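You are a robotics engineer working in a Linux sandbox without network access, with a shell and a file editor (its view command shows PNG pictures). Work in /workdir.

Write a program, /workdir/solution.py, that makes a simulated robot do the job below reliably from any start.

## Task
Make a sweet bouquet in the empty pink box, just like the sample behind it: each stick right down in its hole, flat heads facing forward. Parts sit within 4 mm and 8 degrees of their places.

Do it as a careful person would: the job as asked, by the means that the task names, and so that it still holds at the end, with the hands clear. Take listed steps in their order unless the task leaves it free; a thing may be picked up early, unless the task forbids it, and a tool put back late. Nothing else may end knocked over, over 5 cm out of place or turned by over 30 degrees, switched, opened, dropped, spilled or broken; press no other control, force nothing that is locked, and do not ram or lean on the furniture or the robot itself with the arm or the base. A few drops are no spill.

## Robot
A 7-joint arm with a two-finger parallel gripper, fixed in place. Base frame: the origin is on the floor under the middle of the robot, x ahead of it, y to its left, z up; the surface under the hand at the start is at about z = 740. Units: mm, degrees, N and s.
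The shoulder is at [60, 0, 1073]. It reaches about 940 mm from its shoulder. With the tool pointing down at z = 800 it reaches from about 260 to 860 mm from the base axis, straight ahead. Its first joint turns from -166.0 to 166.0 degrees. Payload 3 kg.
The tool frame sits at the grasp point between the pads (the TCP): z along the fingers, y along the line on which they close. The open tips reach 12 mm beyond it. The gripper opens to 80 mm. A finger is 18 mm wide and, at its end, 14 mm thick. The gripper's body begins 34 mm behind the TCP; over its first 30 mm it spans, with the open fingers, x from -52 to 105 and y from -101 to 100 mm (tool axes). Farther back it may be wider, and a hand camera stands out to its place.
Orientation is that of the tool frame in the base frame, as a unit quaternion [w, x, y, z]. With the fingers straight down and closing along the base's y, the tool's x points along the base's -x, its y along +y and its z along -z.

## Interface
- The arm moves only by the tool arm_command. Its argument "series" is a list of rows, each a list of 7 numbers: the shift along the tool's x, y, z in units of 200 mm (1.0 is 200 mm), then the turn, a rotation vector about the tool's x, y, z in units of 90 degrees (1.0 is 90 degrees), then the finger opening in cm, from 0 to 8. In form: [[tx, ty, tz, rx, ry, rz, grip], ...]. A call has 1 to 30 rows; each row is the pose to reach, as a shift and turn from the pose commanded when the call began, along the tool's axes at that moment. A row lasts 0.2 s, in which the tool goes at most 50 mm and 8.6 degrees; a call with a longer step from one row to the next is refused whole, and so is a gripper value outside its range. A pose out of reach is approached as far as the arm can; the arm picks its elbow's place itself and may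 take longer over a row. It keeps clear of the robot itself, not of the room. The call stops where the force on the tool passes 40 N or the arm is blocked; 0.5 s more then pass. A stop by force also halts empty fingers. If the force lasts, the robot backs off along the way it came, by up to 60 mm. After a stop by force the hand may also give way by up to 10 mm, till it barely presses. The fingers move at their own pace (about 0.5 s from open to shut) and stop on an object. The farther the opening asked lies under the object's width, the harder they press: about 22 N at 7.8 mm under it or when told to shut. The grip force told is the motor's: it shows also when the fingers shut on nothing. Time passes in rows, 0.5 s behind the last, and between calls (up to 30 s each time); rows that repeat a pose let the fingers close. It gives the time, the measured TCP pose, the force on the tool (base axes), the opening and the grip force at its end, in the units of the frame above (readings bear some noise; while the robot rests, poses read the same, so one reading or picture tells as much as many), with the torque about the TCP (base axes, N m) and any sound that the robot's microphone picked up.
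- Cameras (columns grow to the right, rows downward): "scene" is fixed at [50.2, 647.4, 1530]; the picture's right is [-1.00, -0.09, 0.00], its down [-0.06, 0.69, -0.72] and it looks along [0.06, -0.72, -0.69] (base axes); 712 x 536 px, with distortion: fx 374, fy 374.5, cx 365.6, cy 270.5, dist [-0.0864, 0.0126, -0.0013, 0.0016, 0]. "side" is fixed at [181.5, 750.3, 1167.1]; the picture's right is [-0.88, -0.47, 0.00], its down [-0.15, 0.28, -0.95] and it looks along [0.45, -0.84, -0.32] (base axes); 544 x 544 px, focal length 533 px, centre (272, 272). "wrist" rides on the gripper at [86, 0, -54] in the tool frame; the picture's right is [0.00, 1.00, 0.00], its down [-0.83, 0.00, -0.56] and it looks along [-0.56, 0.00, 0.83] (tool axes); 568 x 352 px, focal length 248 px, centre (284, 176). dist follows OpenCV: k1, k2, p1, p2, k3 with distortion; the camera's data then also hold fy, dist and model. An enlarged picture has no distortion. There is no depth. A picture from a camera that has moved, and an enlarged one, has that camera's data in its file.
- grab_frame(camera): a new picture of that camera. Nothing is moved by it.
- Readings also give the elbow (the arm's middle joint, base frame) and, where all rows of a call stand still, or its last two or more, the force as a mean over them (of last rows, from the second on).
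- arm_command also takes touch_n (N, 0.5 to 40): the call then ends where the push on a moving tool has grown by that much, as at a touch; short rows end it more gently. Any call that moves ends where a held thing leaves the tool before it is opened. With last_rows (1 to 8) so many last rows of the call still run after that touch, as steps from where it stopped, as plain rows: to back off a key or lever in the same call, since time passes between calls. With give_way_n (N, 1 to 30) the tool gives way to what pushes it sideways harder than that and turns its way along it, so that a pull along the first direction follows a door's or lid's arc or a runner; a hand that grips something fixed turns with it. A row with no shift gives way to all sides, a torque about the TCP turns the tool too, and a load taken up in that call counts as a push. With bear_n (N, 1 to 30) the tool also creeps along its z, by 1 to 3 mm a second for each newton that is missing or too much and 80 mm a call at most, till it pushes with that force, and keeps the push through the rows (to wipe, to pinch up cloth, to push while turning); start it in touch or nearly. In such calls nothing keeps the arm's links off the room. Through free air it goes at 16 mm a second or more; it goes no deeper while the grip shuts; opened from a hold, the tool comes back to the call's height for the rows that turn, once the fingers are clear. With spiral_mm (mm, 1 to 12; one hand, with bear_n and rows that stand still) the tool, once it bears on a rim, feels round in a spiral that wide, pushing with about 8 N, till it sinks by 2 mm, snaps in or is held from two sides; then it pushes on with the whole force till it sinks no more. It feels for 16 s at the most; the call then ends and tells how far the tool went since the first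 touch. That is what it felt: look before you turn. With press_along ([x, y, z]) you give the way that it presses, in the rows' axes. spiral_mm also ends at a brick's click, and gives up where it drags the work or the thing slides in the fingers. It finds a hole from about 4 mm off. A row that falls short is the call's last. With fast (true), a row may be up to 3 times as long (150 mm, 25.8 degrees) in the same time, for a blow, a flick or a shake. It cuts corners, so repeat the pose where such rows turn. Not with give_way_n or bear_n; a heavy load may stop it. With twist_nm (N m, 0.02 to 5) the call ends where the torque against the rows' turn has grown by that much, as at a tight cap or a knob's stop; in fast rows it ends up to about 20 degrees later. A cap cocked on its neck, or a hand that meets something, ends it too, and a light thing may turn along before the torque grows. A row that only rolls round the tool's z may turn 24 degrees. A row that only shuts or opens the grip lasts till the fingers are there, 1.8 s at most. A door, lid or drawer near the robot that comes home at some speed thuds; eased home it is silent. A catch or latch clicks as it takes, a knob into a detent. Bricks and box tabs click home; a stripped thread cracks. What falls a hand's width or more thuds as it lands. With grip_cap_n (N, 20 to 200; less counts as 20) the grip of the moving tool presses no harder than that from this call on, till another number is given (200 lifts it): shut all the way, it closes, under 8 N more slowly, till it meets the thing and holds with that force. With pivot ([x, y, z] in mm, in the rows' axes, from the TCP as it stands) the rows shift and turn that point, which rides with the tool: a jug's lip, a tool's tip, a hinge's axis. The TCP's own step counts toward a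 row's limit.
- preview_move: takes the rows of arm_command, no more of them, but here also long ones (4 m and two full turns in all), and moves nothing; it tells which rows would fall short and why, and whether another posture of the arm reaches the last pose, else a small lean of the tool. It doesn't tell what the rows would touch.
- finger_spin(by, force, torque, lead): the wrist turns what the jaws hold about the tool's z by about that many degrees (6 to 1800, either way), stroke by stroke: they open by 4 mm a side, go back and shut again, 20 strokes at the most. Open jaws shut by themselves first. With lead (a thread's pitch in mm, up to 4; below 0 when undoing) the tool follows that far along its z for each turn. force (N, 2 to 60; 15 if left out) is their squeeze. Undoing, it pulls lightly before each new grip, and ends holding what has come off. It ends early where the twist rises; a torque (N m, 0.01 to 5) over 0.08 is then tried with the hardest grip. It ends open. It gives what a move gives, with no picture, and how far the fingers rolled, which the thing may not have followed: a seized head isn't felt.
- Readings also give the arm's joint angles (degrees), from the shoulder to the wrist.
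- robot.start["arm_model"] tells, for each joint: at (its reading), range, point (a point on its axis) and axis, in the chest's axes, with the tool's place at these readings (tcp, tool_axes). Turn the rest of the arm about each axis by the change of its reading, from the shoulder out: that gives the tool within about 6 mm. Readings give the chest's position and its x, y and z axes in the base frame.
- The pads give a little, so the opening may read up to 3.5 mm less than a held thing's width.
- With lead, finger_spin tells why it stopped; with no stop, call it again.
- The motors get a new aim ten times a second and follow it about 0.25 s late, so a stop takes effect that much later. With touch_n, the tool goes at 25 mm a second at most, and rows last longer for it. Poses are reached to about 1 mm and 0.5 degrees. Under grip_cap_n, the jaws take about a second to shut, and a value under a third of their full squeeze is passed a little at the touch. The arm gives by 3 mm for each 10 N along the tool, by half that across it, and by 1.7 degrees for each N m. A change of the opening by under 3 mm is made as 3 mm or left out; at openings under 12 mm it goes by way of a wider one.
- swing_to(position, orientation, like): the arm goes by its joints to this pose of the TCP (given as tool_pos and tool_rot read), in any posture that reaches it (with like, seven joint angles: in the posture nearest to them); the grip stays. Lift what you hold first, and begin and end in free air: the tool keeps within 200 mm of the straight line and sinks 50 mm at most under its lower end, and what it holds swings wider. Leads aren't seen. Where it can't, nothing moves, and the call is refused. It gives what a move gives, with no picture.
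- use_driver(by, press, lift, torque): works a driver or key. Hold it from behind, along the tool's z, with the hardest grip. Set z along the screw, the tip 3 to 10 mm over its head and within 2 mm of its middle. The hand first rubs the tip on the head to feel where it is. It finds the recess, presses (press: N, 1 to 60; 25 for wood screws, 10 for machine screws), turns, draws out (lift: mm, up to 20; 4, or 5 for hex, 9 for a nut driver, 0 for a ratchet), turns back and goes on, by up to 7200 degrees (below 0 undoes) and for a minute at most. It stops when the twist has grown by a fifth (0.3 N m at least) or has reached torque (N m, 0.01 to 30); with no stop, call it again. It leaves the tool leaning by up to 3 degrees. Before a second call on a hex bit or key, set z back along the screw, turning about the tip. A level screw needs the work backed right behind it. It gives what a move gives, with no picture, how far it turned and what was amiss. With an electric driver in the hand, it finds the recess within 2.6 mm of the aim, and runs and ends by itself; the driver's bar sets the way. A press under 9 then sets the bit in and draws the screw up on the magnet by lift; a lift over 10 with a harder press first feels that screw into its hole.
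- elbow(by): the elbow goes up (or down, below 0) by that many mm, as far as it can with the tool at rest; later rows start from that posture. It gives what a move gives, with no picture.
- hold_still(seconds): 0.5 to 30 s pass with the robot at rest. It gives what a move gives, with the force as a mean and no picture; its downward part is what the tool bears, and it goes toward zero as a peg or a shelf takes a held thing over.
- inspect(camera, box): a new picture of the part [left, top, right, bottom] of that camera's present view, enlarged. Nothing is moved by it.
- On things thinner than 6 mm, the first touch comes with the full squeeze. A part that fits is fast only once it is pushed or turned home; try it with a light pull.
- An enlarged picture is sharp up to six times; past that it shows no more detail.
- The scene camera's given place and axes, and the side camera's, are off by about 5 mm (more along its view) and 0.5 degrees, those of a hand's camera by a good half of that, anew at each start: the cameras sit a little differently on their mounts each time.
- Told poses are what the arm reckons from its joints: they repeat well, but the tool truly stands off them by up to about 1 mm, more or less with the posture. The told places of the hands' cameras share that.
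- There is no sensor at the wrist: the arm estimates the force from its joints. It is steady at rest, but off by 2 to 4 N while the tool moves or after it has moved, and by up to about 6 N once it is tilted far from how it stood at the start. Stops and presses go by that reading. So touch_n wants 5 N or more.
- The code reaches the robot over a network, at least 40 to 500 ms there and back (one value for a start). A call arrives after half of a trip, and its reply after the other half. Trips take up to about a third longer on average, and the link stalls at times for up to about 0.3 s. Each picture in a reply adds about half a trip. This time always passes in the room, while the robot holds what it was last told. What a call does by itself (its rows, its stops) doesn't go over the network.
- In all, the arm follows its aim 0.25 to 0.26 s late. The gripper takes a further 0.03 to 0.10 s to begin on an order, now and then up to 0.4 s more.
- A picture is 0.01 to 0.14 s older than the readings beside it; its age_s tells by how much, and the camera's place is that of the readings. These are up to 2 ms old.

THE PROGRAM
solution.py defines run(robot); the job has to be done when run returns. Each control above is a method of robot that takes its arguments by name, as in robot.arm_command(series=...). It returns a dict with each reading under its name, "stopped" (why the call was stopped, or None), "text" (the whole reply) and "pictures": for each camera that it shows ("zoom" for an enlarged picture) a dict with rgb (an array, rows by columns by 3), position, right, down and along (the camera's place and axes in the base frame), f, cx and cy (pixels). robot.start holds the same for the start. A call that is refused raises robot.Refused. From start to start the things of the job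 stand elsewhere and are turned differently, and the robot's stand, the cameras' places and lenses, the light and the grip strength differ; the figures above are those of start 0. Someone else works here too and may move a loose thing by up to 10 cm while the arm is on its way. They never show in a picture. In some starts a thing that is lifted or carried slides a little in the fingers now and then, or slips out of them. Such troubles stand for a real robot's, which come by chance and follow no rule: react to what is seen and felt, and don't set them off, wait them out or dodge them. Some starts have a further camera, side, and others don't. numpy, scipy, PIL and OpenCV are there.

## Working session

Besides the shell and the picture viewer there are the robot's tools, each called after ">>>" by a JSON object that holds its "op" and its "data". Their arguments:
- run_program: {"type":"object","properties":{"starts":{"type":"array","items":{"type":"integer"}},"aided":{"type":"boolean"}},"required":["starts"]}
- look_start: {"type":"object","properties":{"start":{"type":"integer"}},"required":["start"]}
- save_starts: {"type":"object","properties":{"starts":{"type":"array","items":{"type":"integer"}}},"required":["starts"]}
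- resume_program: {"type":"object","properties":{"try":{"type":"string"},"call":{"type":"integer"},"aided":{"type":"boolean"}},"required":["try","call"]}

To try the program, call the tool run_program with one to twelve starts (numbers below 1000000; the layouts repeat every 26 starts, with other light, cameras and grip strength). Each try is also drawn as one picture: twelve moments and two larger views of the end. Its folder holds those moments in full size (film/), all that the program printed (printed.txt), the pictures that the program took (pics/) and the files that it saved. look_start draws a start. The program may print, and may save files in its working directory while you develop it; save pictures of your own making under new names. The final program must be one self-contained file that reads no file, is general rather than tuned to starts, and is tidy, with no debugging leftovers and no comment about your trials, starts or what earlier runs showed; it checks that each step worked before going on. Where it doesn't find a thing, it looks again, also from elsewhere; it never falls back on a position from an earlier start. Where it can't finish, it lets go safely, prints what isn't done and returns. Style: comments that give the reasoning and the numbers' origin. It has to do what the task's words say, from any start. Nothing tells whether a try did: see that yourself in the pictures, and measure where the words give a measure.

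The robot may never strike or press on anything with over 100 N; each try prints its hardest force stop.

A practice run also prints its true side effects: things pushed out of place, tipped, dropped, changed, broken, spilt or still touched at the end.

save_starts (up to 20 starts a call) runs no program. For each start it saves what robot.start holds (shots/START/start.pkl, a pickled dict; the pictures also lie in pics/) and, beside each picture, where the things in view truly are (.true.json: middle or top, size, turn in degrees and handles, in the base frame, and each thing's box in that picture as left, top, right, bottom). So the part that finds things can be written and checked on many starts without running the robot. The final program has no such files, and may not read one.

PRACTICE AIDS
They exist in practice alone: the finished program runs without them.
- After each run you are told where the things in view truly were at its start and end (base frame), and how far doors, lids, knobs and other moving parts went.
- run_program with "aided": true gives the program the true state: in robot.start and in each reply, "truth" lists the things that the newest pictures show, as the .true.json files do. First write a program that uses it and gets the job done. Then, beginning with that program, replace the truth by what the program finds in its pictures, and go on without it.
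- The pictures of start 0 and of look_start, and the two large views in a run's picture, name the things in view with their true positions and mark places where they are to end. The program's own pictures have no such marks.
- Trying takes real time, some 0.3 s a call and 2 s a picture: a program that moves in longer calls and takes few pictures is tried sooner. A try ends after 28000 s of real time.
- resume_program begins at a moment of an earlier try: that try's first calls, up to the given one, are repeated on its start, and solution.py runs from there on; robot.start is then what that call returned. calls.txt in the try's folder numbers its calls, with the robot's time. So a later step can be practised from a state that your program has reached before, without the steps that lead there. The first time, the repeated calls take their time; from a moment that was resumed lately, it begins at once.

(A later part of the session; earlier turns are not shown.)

```bash
cd /workdir && cat src/i_plan.py
```

```text
# ---------------------------------------------------------------- planning the moves

GAP = 4.0           # between each pad and the head while the open hand comes or goes
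HOVER = 60.0        # the hand stops and looks this far back from a sweet
DRAW = HOLE_DEPTH + 22      # out of a hole, to where the tip is seen clear of the hole
DETOUR = 6.0        # what a second pick costs, against 9 for the least room allowed


class Grips:
    """Ways to hold a sweet: tool poses in its frame, the widths held and what each costs."""

    def __init__(self, holds, widths, costs):
        self.holds, self.widths, self.costs = np.array(holds), np.array(widths), np.array(costs)

    def __len__(self):
        return len(self.costs)

    def __getitem__(self, index):
        return Grips(self.holds[index], self.widths[index], self.costs[index])

    def __add__(self, other):
        return Grips(*(np.concatenate([getattr(self, name), getattr(other, name)]) for name in ("holds", "widths", "costs")))

    def best(self, extra, count=None):
        """Those that stay possible with extra costs, the cheapest first."""
        costs = self.costs + extra
        return Grips(self.holds, self.widths, costs)[np.argsort(costs)[:np.isfinite(costs).sum()][:count]]


def flush(back, normal, beyond):
    """How far along a normal the TCP is when the finger's lowest corner (12 mm ahead of it and
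    9 aside) reaches so far beyond: the way to take a thing off a level top with a leaning hand."""
    along = back @ normal
    return np.sign(along) * (12 * abs(along) + 9 * np.sqrt(max(1 - along ** 2, 0)) - beyond) * normal


def edge_choices(kind, tilts, rises, abouts, slides):
    """Grips on the rim of a flat head. Those with a rise stay that much short of the far face."""
    x, y, z = 2 * kind.half
    for tilt, rise in itertools.product(tilts, rises):
        back = turn(tilt * EX) @ EZ
        if rise is None or abs(tilt) >= 30:
            place = 3 * back if rise is None else flush(back, EY, y / 2 - rise)
            cost = (1.5 if rise is None else 2 + rise / 3) + abs(tilt) / 30
            for about, slide in itertools.product(abouts if kind is SWIRL else (0,), slides):
                rot = turn(about * EY)          # a disc has many diameters
                slide *= 16 if kind is TOFFEE else 4
                yield (rot @ back, rot @ EX, rot @ (place + (slide + 7 * (kind is STAR)) * EZ), x,
                       cost + abs(about) / 25 + 2 * bool(slide))
            for side in (-1, 1) * (kind is TOFFEE and 45 <= abs(tilt)):         # lengthwise, beside the stick
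                rot = turn(90 * EY)
                yield rot @ back, EZ, rot @ place + 14.5 * side * EX, z, cost + 6


def plain_choices(kind):
    """Yields the way back from the head, the line of closing, the TCP, the width and the cost.
    A grip on the flat faces from above is best, as it squares the head in the pads."""
    if kind is BALL:
        for about, tilt, roll in itertools.product(range(0, 360, 30), range(0, 121, 15), range(0, 180, 30)):
            rot = turn(about * EZ) @ turn(tilt * EY) @ turn(roll * EZ)
            if tilt or not about:
                yield rot[:, 2], rot[:, 1], 5 * rot[:, 2], 2 * kind.half[0], tilt / 30
        return
    for tilt, depth in itertools.product(range(-90, 91, 15), (3, 9)):
        back = turn(tilt * EY) @ EZ
        if depth < kind.half[2] / 2:
            yield back, EY, depth * back, 2 * kind.half[1], abs(tilt) / 30
    yield from edge_choices(kind, range(-135, 136, 15), (None, 1.5), (0, -25, 25, -50, 50), (0,))


def tight_choices(kind):
    """More grips for a sweet that lies in a tight place, with its y upright: in finer steps,
    off the middle of the pads, and on the stick."""
    if kind is BALL:
        for about, tilt, slant in lattice(np.arange(0, 180, 7.5), range(-60, 61, 15), (-20, -10, 0, 10, 20)):
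            rot = turn(-90 * EX) @ turn(about * EZ) @ turn(slant * EX) @ turn(tilt * EY)
            for aside, depth in ((0, 6), (-4, 6), (4, 6)):
                yield (rot[:, 2], rot[:, 1], rot @ (aside, 0, depth), 2 * kind.half[0],
                       1 + abs(aside) / 2 + angle_between(rot[:, 2], EZ) / 30)
    else:
        tilts = [side * tilt for side in (-1, 1) for tilt in range(40, 141, 10)]
        yield from edge_choices(kind, tilts, (1.5, 3.5), range(-50, 51, 10), (-1, 0, 1))
    for below, about, tilt in lattice(np.arange(14, kind.reach - kind.neck - 5, 12), range(0, 360, 15), range(45, 136, 15)):
        rot, back = turn(about * EZ), turn(tilt * EX) @ EZ
        if kind is BALL or about % 45 == 0:
            yield (rot @ back, rot @ EX, rot @ flush(back, EY, 4.3) - (kind.neck + below) * EZ, 2 * STICK_RADIUS,
                   5 + below / 30 + tilt / 60 + abs(tilt - 90) / 20)


@functools.cache
def grips_of(kind, choices=plain_choices):
    """Each choice with the camera on either side, unless the hand itself would meet the sweet."""
    backs, closings, places, widths, costs = (np.array(column * 2) for column in zip(*choices(kind)))
    closings[len(closings) // 2:] *= -1
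    grips = Grips(frame_of(-backs, closings, places), widths, costs)
    room = np.min([hand_to_balls(backed(grips.holds, by), grips.widths + 2 * GAP, kind.body) for by in (0, 15, 30)], 0)
    return grips[room > 1]


def on_faces(kind, holds):
    """Whether grips close on the two flat faces of a head."""
    return (np.abs(holds[..., 1, 1]) > 0.9) & (holds[..., 2, 3] > -kind.neck)


def tightness(room):
    """The cost of little room: none from 8 mm on, and no way under what is needed."""
    return np.where(room < NEED, np.inf, np.maximum(8 - room, 0) ** 2 / 4)


def leaning(tools):
    """The cost of a tool far from upright; level is the most that the table allows."""
    lean = angle_between(tools[:, :3, 2], -EZ)
    return np.where(lean > 92, np.inf, np.maximum(lean - 45, 0) / 15)


class Spot:
    """A place for a sweet, with the way out of it."""

    def __init__(self, place, holder=None, hole=None, cost=0.0):
        self.pose, self.holder, self.hole, self.cost = place, holder, hole, cost
        self.out = DRAW * (place[:3, 2] if holder else EZ)


class Move:
    """One sweet's trip: how it is held and lifted, and where it goes."""

    def __init__(self, sweet, hold, width, out, spot, cost):
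        self.sweet, self.hold, self.width, self.out, self.spot, self.cost = sweet, hold, width, out, spot, cost


def rate_grips(obstacles, grips, places, outs):
    """What it costs to use grips at places: the open hand comes in along its fingers, and
    the shut hand goes the way out (or the same in reverse). Infinite where it cannot."""
    tools = places @ grips.holds
    costs, tight = leaning(tools), np.zeros(len(grips))
    stages = [(backed(tools, by), 2 * GAP) for by in (0, HOVER / 3, HOVER * 2 / 3, HOVER)]
    stages += [(shifted(tools, share * outs), 0) for share in (0.5, 1)]
    for poses, gap in stages:
        alive = np.isfinite(costs + tight)
        if alive.any():
            room = obstacles.hand_room(poses[alive], grips.widths[alive] + gap)
            tight[alive] = np.maximum(tight[alive], tightness(room)) + 0.1 * tightness(room)
    first = np.zeros((len(grips), 7))
    for stage in (0, 3, 5):
        alive = np.isfinite(costs + tight)
        if alive.any():
            room, q = obstacles.arm_room(stages[stage][0][alive])
            first[alive] = q if stage == 0 else first[alive]
            costs[alive] += tightness(room) / 3 + np.where(np.abs(q - first[alive]).max(1) < 40, 0, np.inf)
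    return costs + tight


def way_out(sweet, obstacles):
    """How a sweet is lifted: out of its hole, or as nearly straight up as takes it away from
    all that it touches. None if something lies on it."""
    if sweet.holder:
        ways = (sweet.holder.pose @ sweet.holder.holes[sweet.hole])[None, :3, 2]
    else:
        ways = [EZ] + [turn(about * EZ) @ turn(slant * EY) @ EZ for slant in (25, 50) for about in range(0, 360, 45)]
    body = sweet.body()[sweet.kind.body[:, 2] > HOLE_DEPTH + 4 - sweet.kind.reach] if sweet.holder else sweet.body()
    for way in ways:
        room = obstacles.to_all(body[:, :3] + span(0, DRAW, 3)[:, None, None] * way) - body[:, 3]
        if (room > np.minimum(room[0], 1) - 2).all():       # a brush of 2 mm is within what is known
            return DRAW * way
    return None


def costs_at(spots, grips, obstacles):
    """For each spot, the least that any of the grips costs there."""
    if not spots or not len(grips):
        return np.full(len(spots), np.inf)
    spot, grip = lattice(range(len(spots)), range(len(grips))).T
    places, outs = np.array([one.pose for one in spots]), np.array([one.out for one in spots])
    return (grips.costs[grip] + rate_grips(obstacles, grips[grip], places[spot], outs[spot])).reshape(len(spots), -1).min(1)


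def priced(spots, costs):
    for spot, cost in zip(spots, costs):
        spot.cost = cost
    return [spot for spot in spots if np.isfinite(spot.cost)]


def cheapest_moves(sweet, picks, out, spots, obstacles):
    """Pairs of grip and spot are tried in the order of the least that they could cost, till
    no cheaper one is to be had."""
    if not spots or not len(picks):
        return []
    grip, spot = lattice(range(len(picks)), range(len(spots))).T
    places, outs, extras = (np.array([getattr(one, name) for one in spots])[spot] for name in ("pose", "out", "cost"))
    known = picks.costs[grip] + extras
    least = known + leaning(places @ picks.holds[grip])
    order, moves = np.argsort(least)[:min(np.isfinite(least).sum(), 3000)], []
    for batch in np.split(order, range(150, len(order), 150)):
        if not len(batch) or len(moves) > 3 and moves[0].cost < least[batch[0]] + 1.5:
            break
        costs = known[batch] + rate_grips(obstacles, picks[grip[batch]], places[batch], outs[batch])
        moves += [Move(sweet, picks.holds[grip[i]], picks.widths[grip[i]], out, spots[spot[i]], cost)
                  for i, cost in zip(batch, costs) if np.isfinite(cost)]
        moves.sort(key=lambda move: move.cost)
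    return moves[:8]


class Lane:
    """The room that the hand and a sweet need: the hand's poses, and the sweet's shifts."""

    def __init__(self, sweet, tools, opening, shifts):
        self.tools, self.openings = np.array(tools), np.full(len(tools), opening)
        self.swept = cKDTree((sweet.body()[:, :3] + shifts[:, None]).reshape(-1, 3))
        self.links = cKDTree(carry(self.tools, LAST_LINK).reshape(-1, 3))

    def blocked_by(self, kind, place):
        body = np.c_[carry(place, kind.body[:, :3]), kind.body[:, 3]]
        return (hand_to_balls(self.tools, self.openings, body).min() < 5
                or self.swept.query(body[:, :3])[0].min() < 4 or self.links.query(body[:, :3])[0].min() < 65)


def pick_lane(sweet, hold, width):
    tool = sweet.pose @ hold
    tools = [backed(tool, by) for by in (0, 30, HOVER)] + [shifted(tool, DRAW * EZ)]
    return Lane(sweet, tools, width + 2 * GAP, span(8, DRAW, 4)[:, None] * EZ)


class Drag:
    """A lying sweet that no grip can reach is pressed by the shut fingertips and drawn along."""

    def __init__(self, sweet, tool, by, cost):
        self.sweet, self.tool, self.by, self.cost = sweet, tool, by, cost

    def lane(self):
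        shifts = span(0, 1, 0.1)[:, None] * self.by
        tools = [shifted(self.tool, shift + height * EZ) for shift in shifts for height in (0, HOVER)]
        return Lane(self.sweet, tools, 0, np.r_[shifts, 8 * EZ[None]] + 3 * EZ)


def presses(sweet):
    """Tool poses with the lowest part of the shut fingertips (18 by 28 mm) on a head. They
    keep their hold on it up to a lean of 30 degrees."""
    rots = np.array([turn(about * EZ) @ turn(lean * EY) @ turn(roll * EZ) @ DOWN for lean in (0, 10, 20, 30)
                     for about in range(0, 360 if lean else 1, 30) for roll in range(0, 360, 30 if lean else 10)])
    lowest = np.c_[np.clip(-10 * rots[:, 2, :2], -1, 1) * (9, 14), np.full(len(rots), 12)]
    top = (*sweet.pose[:2, 3], sweet.body()[:, 2].max())
    return pose(rots, top - (rots @ lowest[..., None])[..., 0])


def rate_presses(obstacles, tools):
    """What it costs to come straight down to these poses with the fingers shut, or to leave them."""
    costs = angle_between(tools[:, :3, 2], -EZ) / 15
    for height in (0, HOVER / 2, HOVER):
        alive = np.isfinite(costs)
        if alive.any():
            costs[alive] += tightness(obstacles.hand_room(shifted(tools[alive], height * EZ), 0)) / (1 + height / 20)
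    for height in (0, HOVER):
        alive = np.isfinite(costs)
        if alive.any():
            costs[alive] += tightness(obstacles.arm_room(shifted(tools[alive], height * EZ))[0]) / 3
    return costs


def straight_drags(sweet, obstacles):
    """Drags of up to 150 mm along which the sweet brushes no harder against anything than now."""
    tools = presses(sweet)
    costs = rate_presses(obstacles, tools)
    order = np.argsort(costs)[:min(np.isfinite(costs).sum(), 150)]
    tools, costs, body, drags = tools[order], costs[order], sweet.body(), []
    least = np.minimum(obstacles.to_all(body[:, :3] + 2 * EZ) - body[:, 3], 1) - 1
    under = sweet.pose[:3, 3] - (sweet.kind.half[1] + 12) * EZ
    for about in range(0, 360, 20):
        alive, worst = np.arange(len(tools)), costs.copy()
        for length in range(10, 151, 10):
            by = length * turn(about * EZ) @ EX
            if (not len(alive) or (obstacles.to_all(body[:, :3] + by + 2 * EZ) - body[:, 3] < least).any()
                    or obstacles.to_solids((under + by)[None])[0] > -6 or obstacles.table.inside(under + by) < 50):
                break
            worst[alive] = np.maximum(worst[alive], tightness(obstacles.hand_room(shifted(tools[alive], by), 0)))
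            alive = alive[np.isfinite(worst[alive])]
            best = alive[np.argsort(worst[alive])[:12]]
            if length % 30 == 0 or length == 20:
                totals = np.maximum(worst[best], rate_presses(obstacles, shifted(tools[best], by)))
                if np.isfinite(totals).any():
                    drags.append(Drag(sweet, tools[best[totals.argmin()]], by, totals.min() + length / 60))
    return drags


class Planner:
    """Chooses the next move. The box is filled row by row from its lowest sweets to its
    tallest, so that the hand always passes over what is in it already."""

    def __init__(self, arm, scene):
        self.arm, self.scene = arm, scene
        self.failed = []            # tool poses at which a grip has failed
        self.detours = Counter()    # by sort: how often one was moved, but not into the box
        self.rightings = Counter()  # by hole

    def shunned(self, tools):
        """The cost of coming near where the hand has failed before."""
        marks = carry(tools, 40 * np.eye(3))
        return sum(4 * (np.abs(marks - carry(tool, 40 * np.eye(3))).max((1, 2)) < 20) for tool in self.failed)

    def picks(self, sweet, obstacles):
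        """The grips by which a sweet can be taken from where it is, and its way out."""
        if self.arm.load:
            return Grips([inverse(self.arm.load.grip)], [self.arm.load.width], [0.0]), None
        found, out = grips_of(sweet.kind)[:0], way_out(sweet, obstacles)
        for choices in (plain_choices, tight_choices):
            if out is not None and (choices is plain_choices or not sweet.holder and found.costs.min(initial=99) > DETOUR):
                grips = grips_of(sweet.kind, choices)
                grips = grips.best(rate_grips(obstacles, grips, sweet.pose, out) + self.shunned(sweet.pose @ grips.holds), 120)
                found = (found + grips).best(0, 120)
        return found, out

    def seats(self, sweet, holder, holes, obstacles):
        """In the box a flat head faces forward, with either face; elsewhere it may turn freely."""
        kind = sweet.kind
        spins = range(0, 360, 180 if holder is self.scene.box and kind is not BALL else 30)
        above = kind.body[kind.body[:, 2] > HOLE_DEPTH + 5 - kind.reach]
        spots = [Spot(holder.seat(hole, kind) @ pose(turn(spin * EZ)), holder, hole) for hole in holes for spin in spins
                 if hole in self.scene.free_holes(holder) or (holder, hole) == (sweet.holder, sweet.hole)]
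        return [spot for spot in spots if (obstacles.to_all(
            carry(spot.pose, above[:, :3]) + np.array([0, 0.5, 1])[:, None, None] * spot.out) - above[:, 3]).min() > 0]

    def goals(self, sweet, holes, obstacles):
        return self.seats(sweet, self.scene.box, [hole for hole in holes if str(self.scene.wanted(hole)) == str(sweet)], obstacles)

    def stand_spots(self, sweet, goals, obstacles):
        """Holes of the stands in which a sweet can be taken anew, by a grip that suits a goal.
        One that is only put aside has no goal yet, and any plain grip will do."""
        spots = [spot for block in self.scene.stands for spot in self.seats(sweet, block, self.scene.free_holes(block), obstacles)]
        grips = grips_of(sweet.kind).best(0, 60)
        grips = grips.best(np.min([rate_grips(obstacles, grips, goal.pose, goal.out) for goal in goals] or [0], 0), 8)
        costs = costs_at(spots, grips, obstacles)
        return priced(spots, (costs if goals else np.minimum(costs, DETOUR)) + DETOUR * (1 + self.detours[str(sweet)] / 2))

    def table_spots(self, sweet, obstacles):
        """Places where a sweet can lie in the open and be taken from beyond its head, by a
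        hand that leans 45 degrees, and so leans no more than that when it has righted it."""
        table, kind = self.scene.table, sweet.kind
        heads = lattice(np.arange(-800, 801, 60), np.arange(-800, 801, 60), [table.z + kind.half[1] + 1])
        radius = np.linalg.norm(heads[:, :2], axis=1)
        heads = heads[(radius > 380) & (radius < 760) & (table.inside(heads) > 100)]
        around = lattice(span(-120, 120, 30), span(-120, 120, 30), [45])
        heads = heads[obstacles.to_all(heads[:, None] + around, 40).min(1) > 25]
        heads = heads[np.argsort(np.linalg.norm(heads - self.scene.box.pose[:3, 3], axis=1))[:12:2]]
        spots = [Spot(frame_of(turn(yaw * EZ) @ EX, face * EZ, head))
                 for head in heads for yaw in range(0, 360, 30) for face in (-1, 1)]
        spots = [spot for spot in spots if table.inside(carry(spot.pose, kind.tip)) > 30
                 and obstacles.sweet_room(kind, shifted(spot.pose, 20 * EZ)[None])[0] > 15]
        grips = grips_of(kind)
        grips = grips[(np.abs(grips.holds[:, 0, 1]) > 0.99) & (np.abs(np.abs(grips.holds[:, 1, 2]) - 0.707) < 0.01)
                      & (grips.holds[:, 2, 2] < 0)]
        return priced(spots, costs_at(spots, grips, obstacles) + DETOUR * (2 + self.detours[str(sweet)]))

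    def passable(self, move):
        """Whether the arm has a way to the sweet, and with it to its spot."""
        arm, sweet = self.arm, move.sweet
        start = arm.aim if arm.load else shifted(sweet.pose @ move.hold, move.out)
        goal = shifted(move.spot.pose @ move.hold, move.spot.out)
        load = Load(sweet, inverse(move.hold), move.width)
        if find_way(arm, self.scene.obstacles([sweet]), start, goal, move.width, load) is None:
            return False
        hover = backed(sweet.pose @ move.hold, HOVER)
        return arm.load or find_way(arm, self.scene.obstacles(), arm.aim, hover, move.width + 2 * GAP) is not None

    def first_passable(self, moves):
        return next((move for move in sorted(moves, key=lambda move: move.cost)[:12] if self.passable(move)), None)

    def route(self, sweets, holes, lane=None, aside=False, only_easy=False):
        """A move that takes one of the sweets toward one of the box's holes: straight there if
        that is easy, else by way of a stand or of the open table, for a better grip. With
        `aside` it is enough that the sweet leaves its place. It is not put down in `lane`."""
        def moves_to(spots, sweet, picks, out, obstacles):
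            spots = [spot for spot in spots if not (lane and lane.blocked_by(sweet.kind, spot.pose))]
            if self.arm.load:
                spots = [spot for spot in spots if not (spot.holder and self.arm.load.unsure)
                         and not np.any(self.shunned(spot.pose @ picks.holds))]
            return cheapest_moves(sweet, picks, out, spots, obstacles)

        cases, moves = [], []
        for sweet in sweets:
            obstacles = self.scene.obstacles([sweet])
            goals = self.goals(sweet, holes, obstacles)
            picks, out = self.picks(sweet, obstacles) if goals or aside else ([], None)
            if len(picks):
                cases.append((goals, (sweet, picks, out, obstacles)))
                direct = moves_to(*cases[-1][:1], *cases[-1][1])
                moves += direct
                easy = self.first_passable(move for move in direct if move.cost < 1.5 * DETOUR)
                if easy:
                    return easy
        if only_easy:
            return None
        for goals, case in cases:
            if min((move.cost for move in moves), default=np.inf) > 2.5 * DETOUR or case is cases[0][1]:
                moves += moves_to(self.stand_spots(case[0], goals, case[3]), *case)
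        for _, case in cases:
            if min((move.cost for move in moves), default=np.inf) > 3 * DETOUR and not case[0].holder:
                moves += moves_to(self.table_spots(case[0], case[3]), *case)
        return self.first_passable(moves)

    def drags(self, sweet, obstacles):
        """Drags after which a sweet can be taken, the best first."""
        if sweet.holder or sweet.kind is BALL or self.detours[str(sweet)] > 8 or way_out(sweet, obstacles) is None:
            return []
        drags = straight_drags(sweet, obstacles)
        grips = grips_of(sweet.kind)
        grips = grips[np.isfinite(leaning(sweet.pose @ grips.holds)) & (np.abs((sweet.pose @ grips.holds)[:, 2, 1]) < 0.3)]
        ends = costs_at([Spot(shifted(sweet.pose, drag.by)) for drag in drags], grips, obstacles)
        for drag, end in zip(drags, ends):
            drag.cost += DETOUR + 2 * end + np.sum(self.shunned(drag.tool[None]))
        return sorted((drag for drag in drags if np.isfinite(drag.cost)), key=lambda drag: drag.cost)

    def drag(self, sweets):
        drags = [drag for sweet in sweets for drag in self.drags(sweet, self.scene.obstacles([sweet]))[:3]]
        return next((drag for drag in sorted(drags, key=lambda drag: drag.cost) if find_way(
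            self.arm, self.scene.obstacles(), self.arm.aim, shifted(drag.tool, HOVER * EZ), 0)), None)

    def unblock(self, sweets, holes):
        """A move that takes another sweet out of the way of the pick or drag that the fewest block."""
        scene, options = self.scene, []
        for sweet in sweets:
            movable = [other for other in scene.kit() if other is not sweet and self.detours[str(other)] <= 8]
            obstacles = scene.obstacles([sweet, *movable])
            picks, _ = self.picks(sweet, obstacles)
            lanes = [(cost, pick_lane(sweet, hold, width)) for hold, width, cost in zip(picks.holds[:20], picks.widths, picks.costs)]
            if picks.costs.min(initial=99) > 2 * DETOUR:
                lanes += [(drag.cost, drag.lane()) for drag in self.drags(sweet, obstacles)[:8]]
            for cost, lane in lanes:
                blockers = [other for other in movable if lane.blocked_by(other.kind, other.pose)]
                options.append((cost + DETOUR * len(blockers), lane, blockers))
        for _, lane, blockers in sorted((option for option in options if option[2]), key=lambda option: option[0])[:5]:
            move = self.route(blockers, holes, lane, aside=True) or self.drag(blockers)
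            if move:
                return move
        return None

    def advance(self, sweets, holes, aside=False):
        """A move that brings one of the sweets nearer to the box: itself, or what is in its way."""
        move = self.route(sweets, holes, aside=aside)
        if move is None or move.cost > 4.5 * DETOUR:
            move = self.drag(sweets) or move
        return move or self.unblock(sweets, holes)

    def righting(self, sweet):
        """A pinch that sets a sweet right in its own hole, by its faces if it has any."""
        box, grips = self.scene.box, grips_of(sweet.kind)
        seat = box.seat(sweet.hole, sweet.kind)
        if sweet.kind is BALL:
            seat = frame_of(seat[:3, 2], sweet.pose[:3, 1], seat[:3, 3])
        else:
            seat = frame_of(seat[:3, 2], seat[:3, 1] * np.sign(seat[:3, 1] @ sweet.pose[:3, 1]), seat[:3, 3])
            grips = grips[on_faces(sweet.kind, grips.holds)]
        obstacles = self.scene.obstacles([sweet])
        grips = grips.best(np.maximum(*(rate_grips(obstacles, grips, place, 2 * EZ) for place in (sweet.pose, seat)))
                           + self.shunned(sweet.pose @ grips.holds), 6)
        return next((Move(sweet, hold, width, 2 * EZ, Spot(seat, box, sweet.hole), cost)
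                     for hold, width, cost in zip(grips.holds, grips.widths, grips.costs)
                     if find_way(self.arm, self.scene.obstacles(), self.arm.aim, backed(sweet.pose @ hold, HOVER), width + 2 * GAP)), None)

    def later(self, holes):
        """The obstacles as they will be when these holes are filled and the kit is gone."""
        box = self.scene.box
        filled = [Sweet(one.kind, one.colour, box.seat(one.hole, one.kind)) for one in self.scene.pattern if one.hole in holes]
        return self.scene.obstacles(self.scene.kit(), filled)

    def shut_in(self, sweet, rows):
        """Whether the sweets that go into the box before it would make a sweet hard to take."""
        if self.scene.box.distance(sweet.pose[:3, 3]) > 160:
            return False
        last = max(i for i, row in enumerate(rows) if str(sweet) in [str(self.scene.wanted(hole)) for hole in row])
        now, then = (self.picks(sweet, self.later(holes))[0].costs.min(initial=np.inf) for holes in ([], sum(rows[:last + 1], [])))
        return then >= max(now + 3, DETOUR)

    def rows(self):
        """The holes still to be filled, row by row. The front row may come last if the hand
        can still get at it then: in the stand its sweets are hemmed in by taller ones."""
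        box, holes = self.scene.box, self.scene.unfilled()
        rows = [[hole for hole in row if hole in holes] for row in box.rows() if set(row) & set(holes)]
        if len(rows) > 1 and rows[0] == [0]:
            kind = self.scene.wanted(0).kind
            if costs_at([Spot(box.seat(0, kind), box)], grips_of(kind), self.later(holes[1:]))[0] < 1.5 * DETOUR:
                rows.append(rows.pop(0))
        return rows

    def next_move(self):
        """The move to make now, or None if there is nothing more that can be done."""
        def needed(holes):
            sorts = {str(self.scene.wanted(hole)) for hole in holes}
            return sorted((sweet for sweet in self.scene.kit() if str(sweet) in sorts), key=lambda sweet: bool(sweet.holder))

        for sweet in self.scene.sweets:
            if sweet.amiss and self.scene.placed(sweet) and self.rightings[sweet.hole] < 3 and not self.arm.load:
                move = self.righting(sweet)
                if move:
                    return move
        rows = self.rows()
        if not rows:
            return None
        now = rows[0] + [0] * (rows[-1] == [0])
        if self.arm.load:
            return self.route([self.arm.load.sweet], now, aside=True)
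        urgent = [sweet for sweet in needed(sum(rows, [])) if not sweet.holder and self.shut_in(sweet, rows)]
        move = urgent and self.advance(urgent, now, aside=True)
        move = move or rows[0] != now and self.route(needed([0]), [0], only_easy=True)
        for row in rows:
            move = move or self.advance(needed(row), row)
        return move or None
```

```bash
cd /workdir && cat src/j_work.py src/k_run.py
```

```text
# ---------------------------------------------------------------- making the moves

TOUCH = 6.0         # N; the reading wanders by up to 4 N while the arm moves
# Where a stick's tip tries for its hole, the likeliest first: mostly along the way that it
# swings about the pads' line of closing. The countersink takes a tip that is 2.7 mm off, so
# these leave no gap.
PECKS = sorted(((4.5 * (along + aside % 2 / 2), 3.9 * aside) for along in range(-4, 5) for aside in range(-2, 3)),
               key=lambda peck: np.hypot(peck[0], 2 * peck[1]))[:25]


def log(*words):  # DEV
    print(*[np.round(w, 1) if isinstance(w, (float, np.ndarray, np.floating)) else w for w in words])  # DEV


class Worker(Surveyor):
    """Takes and places the sweets, and checks each step by eye and by touch."""

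    def __init__(self, robot):
        super().__init__(robot)
        self.planner = Planner(self.arm, self.scene)
        self.focus = None       # the place of the work in hand

    def confirm(self, view, holder=None):
        """Holds a new view against the scene, and fits the block at hand anew unless its
        top is seen at under 20 degrees."""
        scene = self.scene
        for sweet in scene.sweets:
            if view.frames(sweet.pose[:3, 3], -15) and view.scale(sweet.pose[:3, 3]) > 0.8:
                share, seen = colour_share(sweet, [view], [scene.blind(view, sweet)])
                if seen > 0.6 and share < 0.1:
                    raise Surprise(f"a {sweet} is no longer where it was", sweet.pose[:3, 3])
        if holder and angle_between(view.eye - holder.pose[:3, 3], EZ) < 70:
            before = holder.pose  # DEV
            fits = scene.refit_holder(holder, [view], known=True)
            log("   holder", fits, (holder.pose - before)[:2, 3], difference(holder.pose, before)[1])  # DEV
            if fits is False:
                raise Surprise(f"the {holder.name} is no longer where it was", holder.pose[:3, 3])

    def sight(self, sweet, holder=None):
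        """Takes a picture and fits a sweet anew to it, unless it is hidden."""
        view = self.picture()
        self.confirm(view, holder)
        before = sweet.pose
        quality = self.scene.refit(sweet, [view], [self.scene.blind(view, sweet)])
        log("   sight", quality and quality * 100, (sweet.pose - before)[:3, 3], turn_of(before[:3, :3].T @ sweet.pose[:3, :3]))  # DEV
        if quality is not None and quality < 0.2:
            sweet.pose = before
            raise Surprise(f"a {sweet} is not as it should be", before[:3, 3])

    def check_load(self, near):
        """Finds how the held sweet lies in the hand, in view of bare wood near a pose, since
        a stick hardly shows against the white box. Some grips hide the stick altogether."""
        load, obstacles = self.arm.load, self.scene.obstacles()
        seen = carry(inverse(MOUNT) @ load.grip, 0.6 * load.sweet.kind.tip)
        if (np.abs(self.camera.f * seen[:2]) < seen[2] * self.camera.size / 2).all() and any(
                self.travel(tool, obstacles) for tool in backdrops(obstacles, near, load)[:9:3]):
            grip = stick_in_hand(self.picture(), load)
            load.grip = load.grip if grip is None else grip
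            log("   load", grip is not None, "turn", turn_of(load.grip[:3, :3] @ load.taken[:3, :3].T), "tip", carry(load.grip, load.sweet.kind.tip) - carry(load.taken, load.sweet.kind.tip),  # DEV
                "w", self.arm.width(), "at", (self.arm.aim - near)[:3, 3].round())  # DEV

    def approach(self, tool, opening):
        """Goes to a pose with the fingers no wider than need be, and opens them there."""
        arm = self.arm
        if opening < arm.opening:
            arm.grip(opening)
        if not self.travel(tool, self.scene.obstacles()):
            self.planner.failed.append(backed(tool, -HOVER))
            raise Surprise("the hand found no way to its work")
        if opening > arm.opening:
            arm.grip(opening)

    def pinch(self, move):
        """Looks at a sweet from close by, comes in round it and shuts the fingers on it."""
        arm, sweet = self.arm, move.sweet
        self.approach(backed(sweet.pose @ move.hold, HOVER), move.width + 2 * GAP)
        self.sight(sweet, sweet.holder)
        tool = sweet.pose @ move.hold
        arm.move(backed(tool, HOVER))
        arm.touch(tool, TOUCH + 2)
        there = difference(arm.measured(), tool)[0] < 3
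        if there:
            arm.grip(0)
            off = (inverse(arm.measured()) @ tool)[:3, 3] * (1, 0, 1)       # the pads centre it between them
            arm.load = Load(sweet, shifted(inverse(move.hold), off), move.width)
        log("   shut", there, arm.width(), move.width, np.array(arm.reading["contact_force"]), (arm.measured() - tool)[:3, 3])  # DEV
        if not arm.holds():
            arm.load = None
            arm.grip(max(arm.width(), move.width) + 2 * GAP)
            arm.move(backed(arm.aim, HOVER), step=15)
            self.planner.failed.append(tool)
            sweet.seen_close = False
            raise Surprise(f"the fingers did not get a {sweet} between them")
        self.scene.sweets.remove(sweet)

    def take(self, move):
        self.pinch(move)
        sweet = move.sweet
        sweet.holder = sweet.hole = None
        if not self.arm.move(shifted(self.arm.aim, move.out), step=15):
            raise Surprise(f"a {sweet} did not come up ({self.arm.reading['stopped']})")

    def lower(self, place, axis, force=TOUCH):
        """Lowers the held sweet by touch, to 2.5 mm past its place; tells how far short it stays."""
        arm = self.arm
        arm.touch(shifted(place, -2.5 * axis) @ inverse(arm.load.grip), force)
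        if not arm.holds():
            raise Surprise(f"a {arm.load.sweet} slipped out of the fingers")
        short = (arm.measured() @ arm.load.grip - place)[:3, 3] @ axis
        log("   down", short, bool(arm.reading["stopped"]), np.array(arm.reading["contact_force"]))  # DEV
        return short

    def bring(self, spot):
        """Takes the held sweet to the way out of its spot."""
        arm, load = self.arm, self.arm.load
        if not self.travel(shifted(spot.pose, spot.out) @ inverse(load.grip), self.scene.obstacles()):
            self.planner.failed.append(spot.pose @ inverse(load.grip))
            raise Surprise(f"the hand found no way with a {load.sweet}")
        if not arm.holds():
            raise Surprise(f"a {load.sweet} slipped out of the fingers", arm.aim[:3, 3])

    def peck(self, seat, axis):
        """Tries a stick in its hole, and tells how far short of its seat it stays. One that
        is past the mouth may need a firmer push. If it stays out, it is lifted again."""
        self.arm.move(shifted(seat, (HOLE_DEPTH + 7) * axis) @ inverse(self.arm.load.grip), step=15)
        short = self.lower(seat, axis)
        if 3 < short < HOLE_DEPTH - 3:
            short = self.lower(seat, axis, 2.5 * TOUCH)
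        if short > HOLE_DEPTH / 2:
            self.arm.move(shifted(self.arm.aim, (HOLE_DEPTH + 7 - min(short, HOLE_DEPTH)) * axis), step=15)
        return short

    def insert(self, spot):
        """Looks at the stick, then at the hole, and tries. A touch on the top tells how far the
        sweet has slid along its stick, so it looks and tries once more; then it pecks round about."""
        arm, load, axis = self.arm, self.arm.load, unit(spot.out)
        in_holder = inverse(spot.holder.pose) @ spot.pose
        for count, (along, aside) in enumerate([(0, 0), *PECKS]):
            if count < 2:
                self.check_load(shifted(spot.pose, spot.out) @ inverse(load.grip))
                self.bring(spot)
                self.confirm(self.picture(), spot.holder)
                spot.pose = spot.holder.pose @ in_holder
            mouth = frame_of(axis, arm.aim[:3, 1] + 0.01 * arm.aim[:3, 0])
            short = self.peck(shifted(spot.pose, carry(mouth, (along, aside, 0))), axis)
            if short <= HOLE_DEPTH / 2:
                load.sweet.amiss = short > 3
                return
            if count == 0 and short > HOLE_DEPTH + 1.5:
                load.taken, load.grip = (grip @ pose(pos=(HOLE_DEPTH - short) * EZ) for grip in (load.taken, load.grip))
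        self.bring(spot)
        load.unsure = True
        raise Surprise(f"a {load.sweet} did not go into its hole")

    def release(self, place, holder=None, hole=None):
        arm, sweet = self.arm, self.arm.load.sweet
        opening, arm.load = arm.load.width + 2 * GAP, None
        arm.grip(opening)
        sweet.pose, sweet.holder, sweet.hole = place, holder, hole
        self.scene.sweets.append(sweet)
        arm.move(backed(arm.aim, HOVER), step=15)

    def put(self, spot):
        arm, load = self.arm, self.arm.load
        sweet, self.focus = load.sweet, spot.pose[:3, 3]
        self.planner.detours[str(sweet)] += spot.holder is not self.scene.box
        if spot.holder:
            self.insert(spot)
            self.release(spot.pose, spot.holder, spot.hole)
            sweet.amiss |= sweet.kind is not BALL and not on_faces(sweet.kind, inverse(load.taken))
            self.sight(sweet)
        else:
            self.bring(spot)
            if self.lower(shifted(spot.pose, -8 * EZ), EZ) > 25:
                arm.move(shifted(arm.aim, spot.out), step=15)
                raise Surprise(f"a {sweet} met something on its way down to the table")
            self.release(spot.pose)
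            self.examine(sweet)

    def right(self, move):
        """Pinches a sweet in its hole, by the faces if it has any, turns it to face forward
        and presses it home."""
        sweet, spot = move.sweet, move.spot
        self.planner.rightings[spot.hole] += 1
        in_holder = inverse(spot.holder.pose) @ spot.pose
        self.pinch(move)
        seat = spot.holder.pose @ in_holder
        self.arm.move(shifted(seat, 2 * unit(spot.out)) @ inverse(self.arm.load.grip))
        sweet.amiss = self.lower(seat, unit(spot.out), 2 * TOUCH) > 3
        self.release(seat, spot.holder, spot.hole)

    def drag(self, drag):
        """The force is held at a touch's while the hand goes along; at that the pads hold a
        head better than the table does."""
        arm, sweet = self.arm, drag.sweet
        self.planner.detours[str(sweet)] += 1
        self.approach(shifted(drag.tool, HOVER * EZ), 0)
        before = sweet.pose
        self.sight(sweet)
        tool = shifted(drag.tool, (sweet.pose - before)[:3, 3])
        arm.move(shifted(tool, HOVER * EZ))
        arm.touch(shifted(tool, -4 * EZ), TOUCH)
        landed = abs((arm.measured() - tool)[2, 3]) < 3
        log("   press", (arm.measured() - tool)[:3, 3])  # DEV
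        if landed:
            down = (arm.aim[:3, :3].T @ -EZ).tolist()
            arm.follow(arm.path(arm.aim, shifted(arm.aim, drag.by), step=6), bear_n=TOUCH, press_along=down)
            arm.aim = arm.measured()
            log("   dragged", (arm.aim - tool)[:3, 3], arm.reading["stopped"], np.array(arm.reading["contact_force"]))  # DEV
            sweet.pose = shifted(sweet.pose, (arm.aim - tool)[:3, 3] * (1, 1, 0))
        else:
            self.planner.failed.append(tool)
        arm.move(shifted(arm.aim, HOVER * EZ), step=15)
        self.examine(sweet)

    def examine(self, sweet):
        """Looks from two sides at a sweet that has just been let go of on the table."""
        count, before = len(self.scene.sweets), sweet.pose  # DEV
        self.scene.review(sweet, self.close_views(sweet))
        log("   lies", (self.scene.sweets[-1].pose - before)[:3, 3], difference(self.scene.sweets[-1].pose, before)[1], self.scene.sweets[-1].quality * 100)  # DEV
        if str(sweet) in self.scene.lacking():
            raise Surprise(f"a {sweet} does not lie where it was left")

    def check_box(self):
        """Looks at the bouquet from above and from both sides. What is more than 3 mm too
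        high or 5 degrees turned is amiss, which leaves a margin to the 4 mm and 8 degrees."""
        scene, box = self.scene, self.scene.box
        self.focus = box.pose[:3, 3]
        views = [view for aside in (-20, 0, 20)
                 for view in self.look(carry(box.pose, 60 * EZ), 300, box.pose[:3, :3] @ turn(aside * EY) @ (0, -0.15, 1), 330)]
        if views and scene.refit_holder(box, views, known=True) is False:
            raise Surprise("the box is no longer where it was")
        for sweet in [sweet for sweet in scene.sweets if sweet.holder is box]:
            quality = scene.refit(sweet, *scene.clear_views(sweet, views))
            if quality is not None and quality < 0.2:
                raise Surprise(f"a {sweet} is not in its place in the box")
            off = inverse(box.seat(sweet.hole, sweet.kind)) @ sweet.pose
            turned = 0 if sweet.kind is BALL else wrap(heading(off[:3, 0]), 180)
            log("   check", sweet.hole, quality and quality * 100, off[:3, 3], turned)  # DEV
            sweet.amiss = off[2, 3] > 3 or abs(turned) > 5

    def step(self, move):
        self.focus = move.sweet.pose[:3, 3]
        log(describe(move))  # DEV
        if isinstance(move, Drag):
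            self.drag(move)
        elif move.sweet.holder and (move.sweet.holder, move.sweet.hole) == (move.spot.holder, move.spot.hole):
            self.right(move)
        else:
            if not self.arm.load:
                self.take(move)
            self.put(move.spot)

    def rise(self):
        """Draws the hand straight up, or else up and inward, to where it is clear of everything."""
        arm, obstacles = self.arm, self.scene.obstacles()
        if arm.load and not arm.holds():
            arm.load = None
        stations = stations_above(arm.aim)
        return any(self.travel(tool, obstacles) for tool in stations[stations[:, 2, 3] >= 1000])

    def work(self):
        """Moves on as long as there is a move. After a surprise the scene is looked over anew,
        and the box is checked whenever a row of it is full, while the hand can still get at it."""
        scene, surprise, checked, stuck = self.scene, None, set(), False
        self.survey()
        for _ in range(100):        # a plain run takes about 25 turns
            try:
                if surprise:
                    place, surprise = surprise.place if surprise.place is not None else self.focus, None
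                    self.rise()
                    self.survey(place)
                filled = {sweet.hole for sweet in scene.sweets if scene.placed(sweet)}
                if not self.arm.load and any(set(row) <= filled and not set(row) <= checked for row in scene.box.rows()):
                    self.check_box()
                    checked = {sweet.hole for sweet in scene.sweets if scene.placed(sweet)}
                move = self.planner.next_move()
                if move:
                    stuck = False
                    self.step(move)
                elif stuck or not scene.unfilled():
                    return
                else:
                    stuck = True
                    self.planner.failed.clear()
                    self.rise()
                    self.survey()
            except Surprise as new:
                log("SURPRISE", new)  # DEV
                surprise = new

    def leave(self):
        """Lays down whatever is still in the hand, and takes the hand away."""
        arm = self.arm
        if arm.holds():
            arm.load.unsure = True
            move = self.planner.route([arm.load.sweet], [], aside=True)
            if move:
                self.put(move.spot)
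        if arm.holds():         # no good place was found: straight down, till it rests on something
            arm.touch(shifted(arm.aim, (self.scene.table.z - arm.aim[2, 3]) * EZ), TOUCH)
            self.release(arm.measured() @ arm.load.grip)
        self.rise()


def run(robot):
    worker = Worker(robot)
    try:
        worker.work()
    except (Unfinished, Surprise, robot.Refused) as reason:
        print(f"Stopped: {reason}.")
    scene = worker.scene
    for _ in range(3 if scene.table and scene.table.found else 0):
        try:
            worker.leave()
            break
        except (Surprise, robot.Refused) as reason:
            print(f"While leaving: {reason}.")
    for hole in scene.free_holes(scene.sample):
        print(f"Not done: the sample's hole {hole} could not be read.")
    for hole in scene.unfilled():
        print(f"Not done: the {scene.wanted(hole)} for hole {hole} is not in its place.")
    amiss = [sweet for sweet in scene.sweets if sweet.amiss and scene.placed(sweet)]
    for sweet in amiss:
        print(f"Not sure: the {sweet} in hole {sweet.hole} may stand too high or turned.")
    if scene.pattern and not scene.unfilled() and not amiss:
        print(f"The bouquet is made: {len(scene.pattern)} sweets stand as in the sample.")
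```

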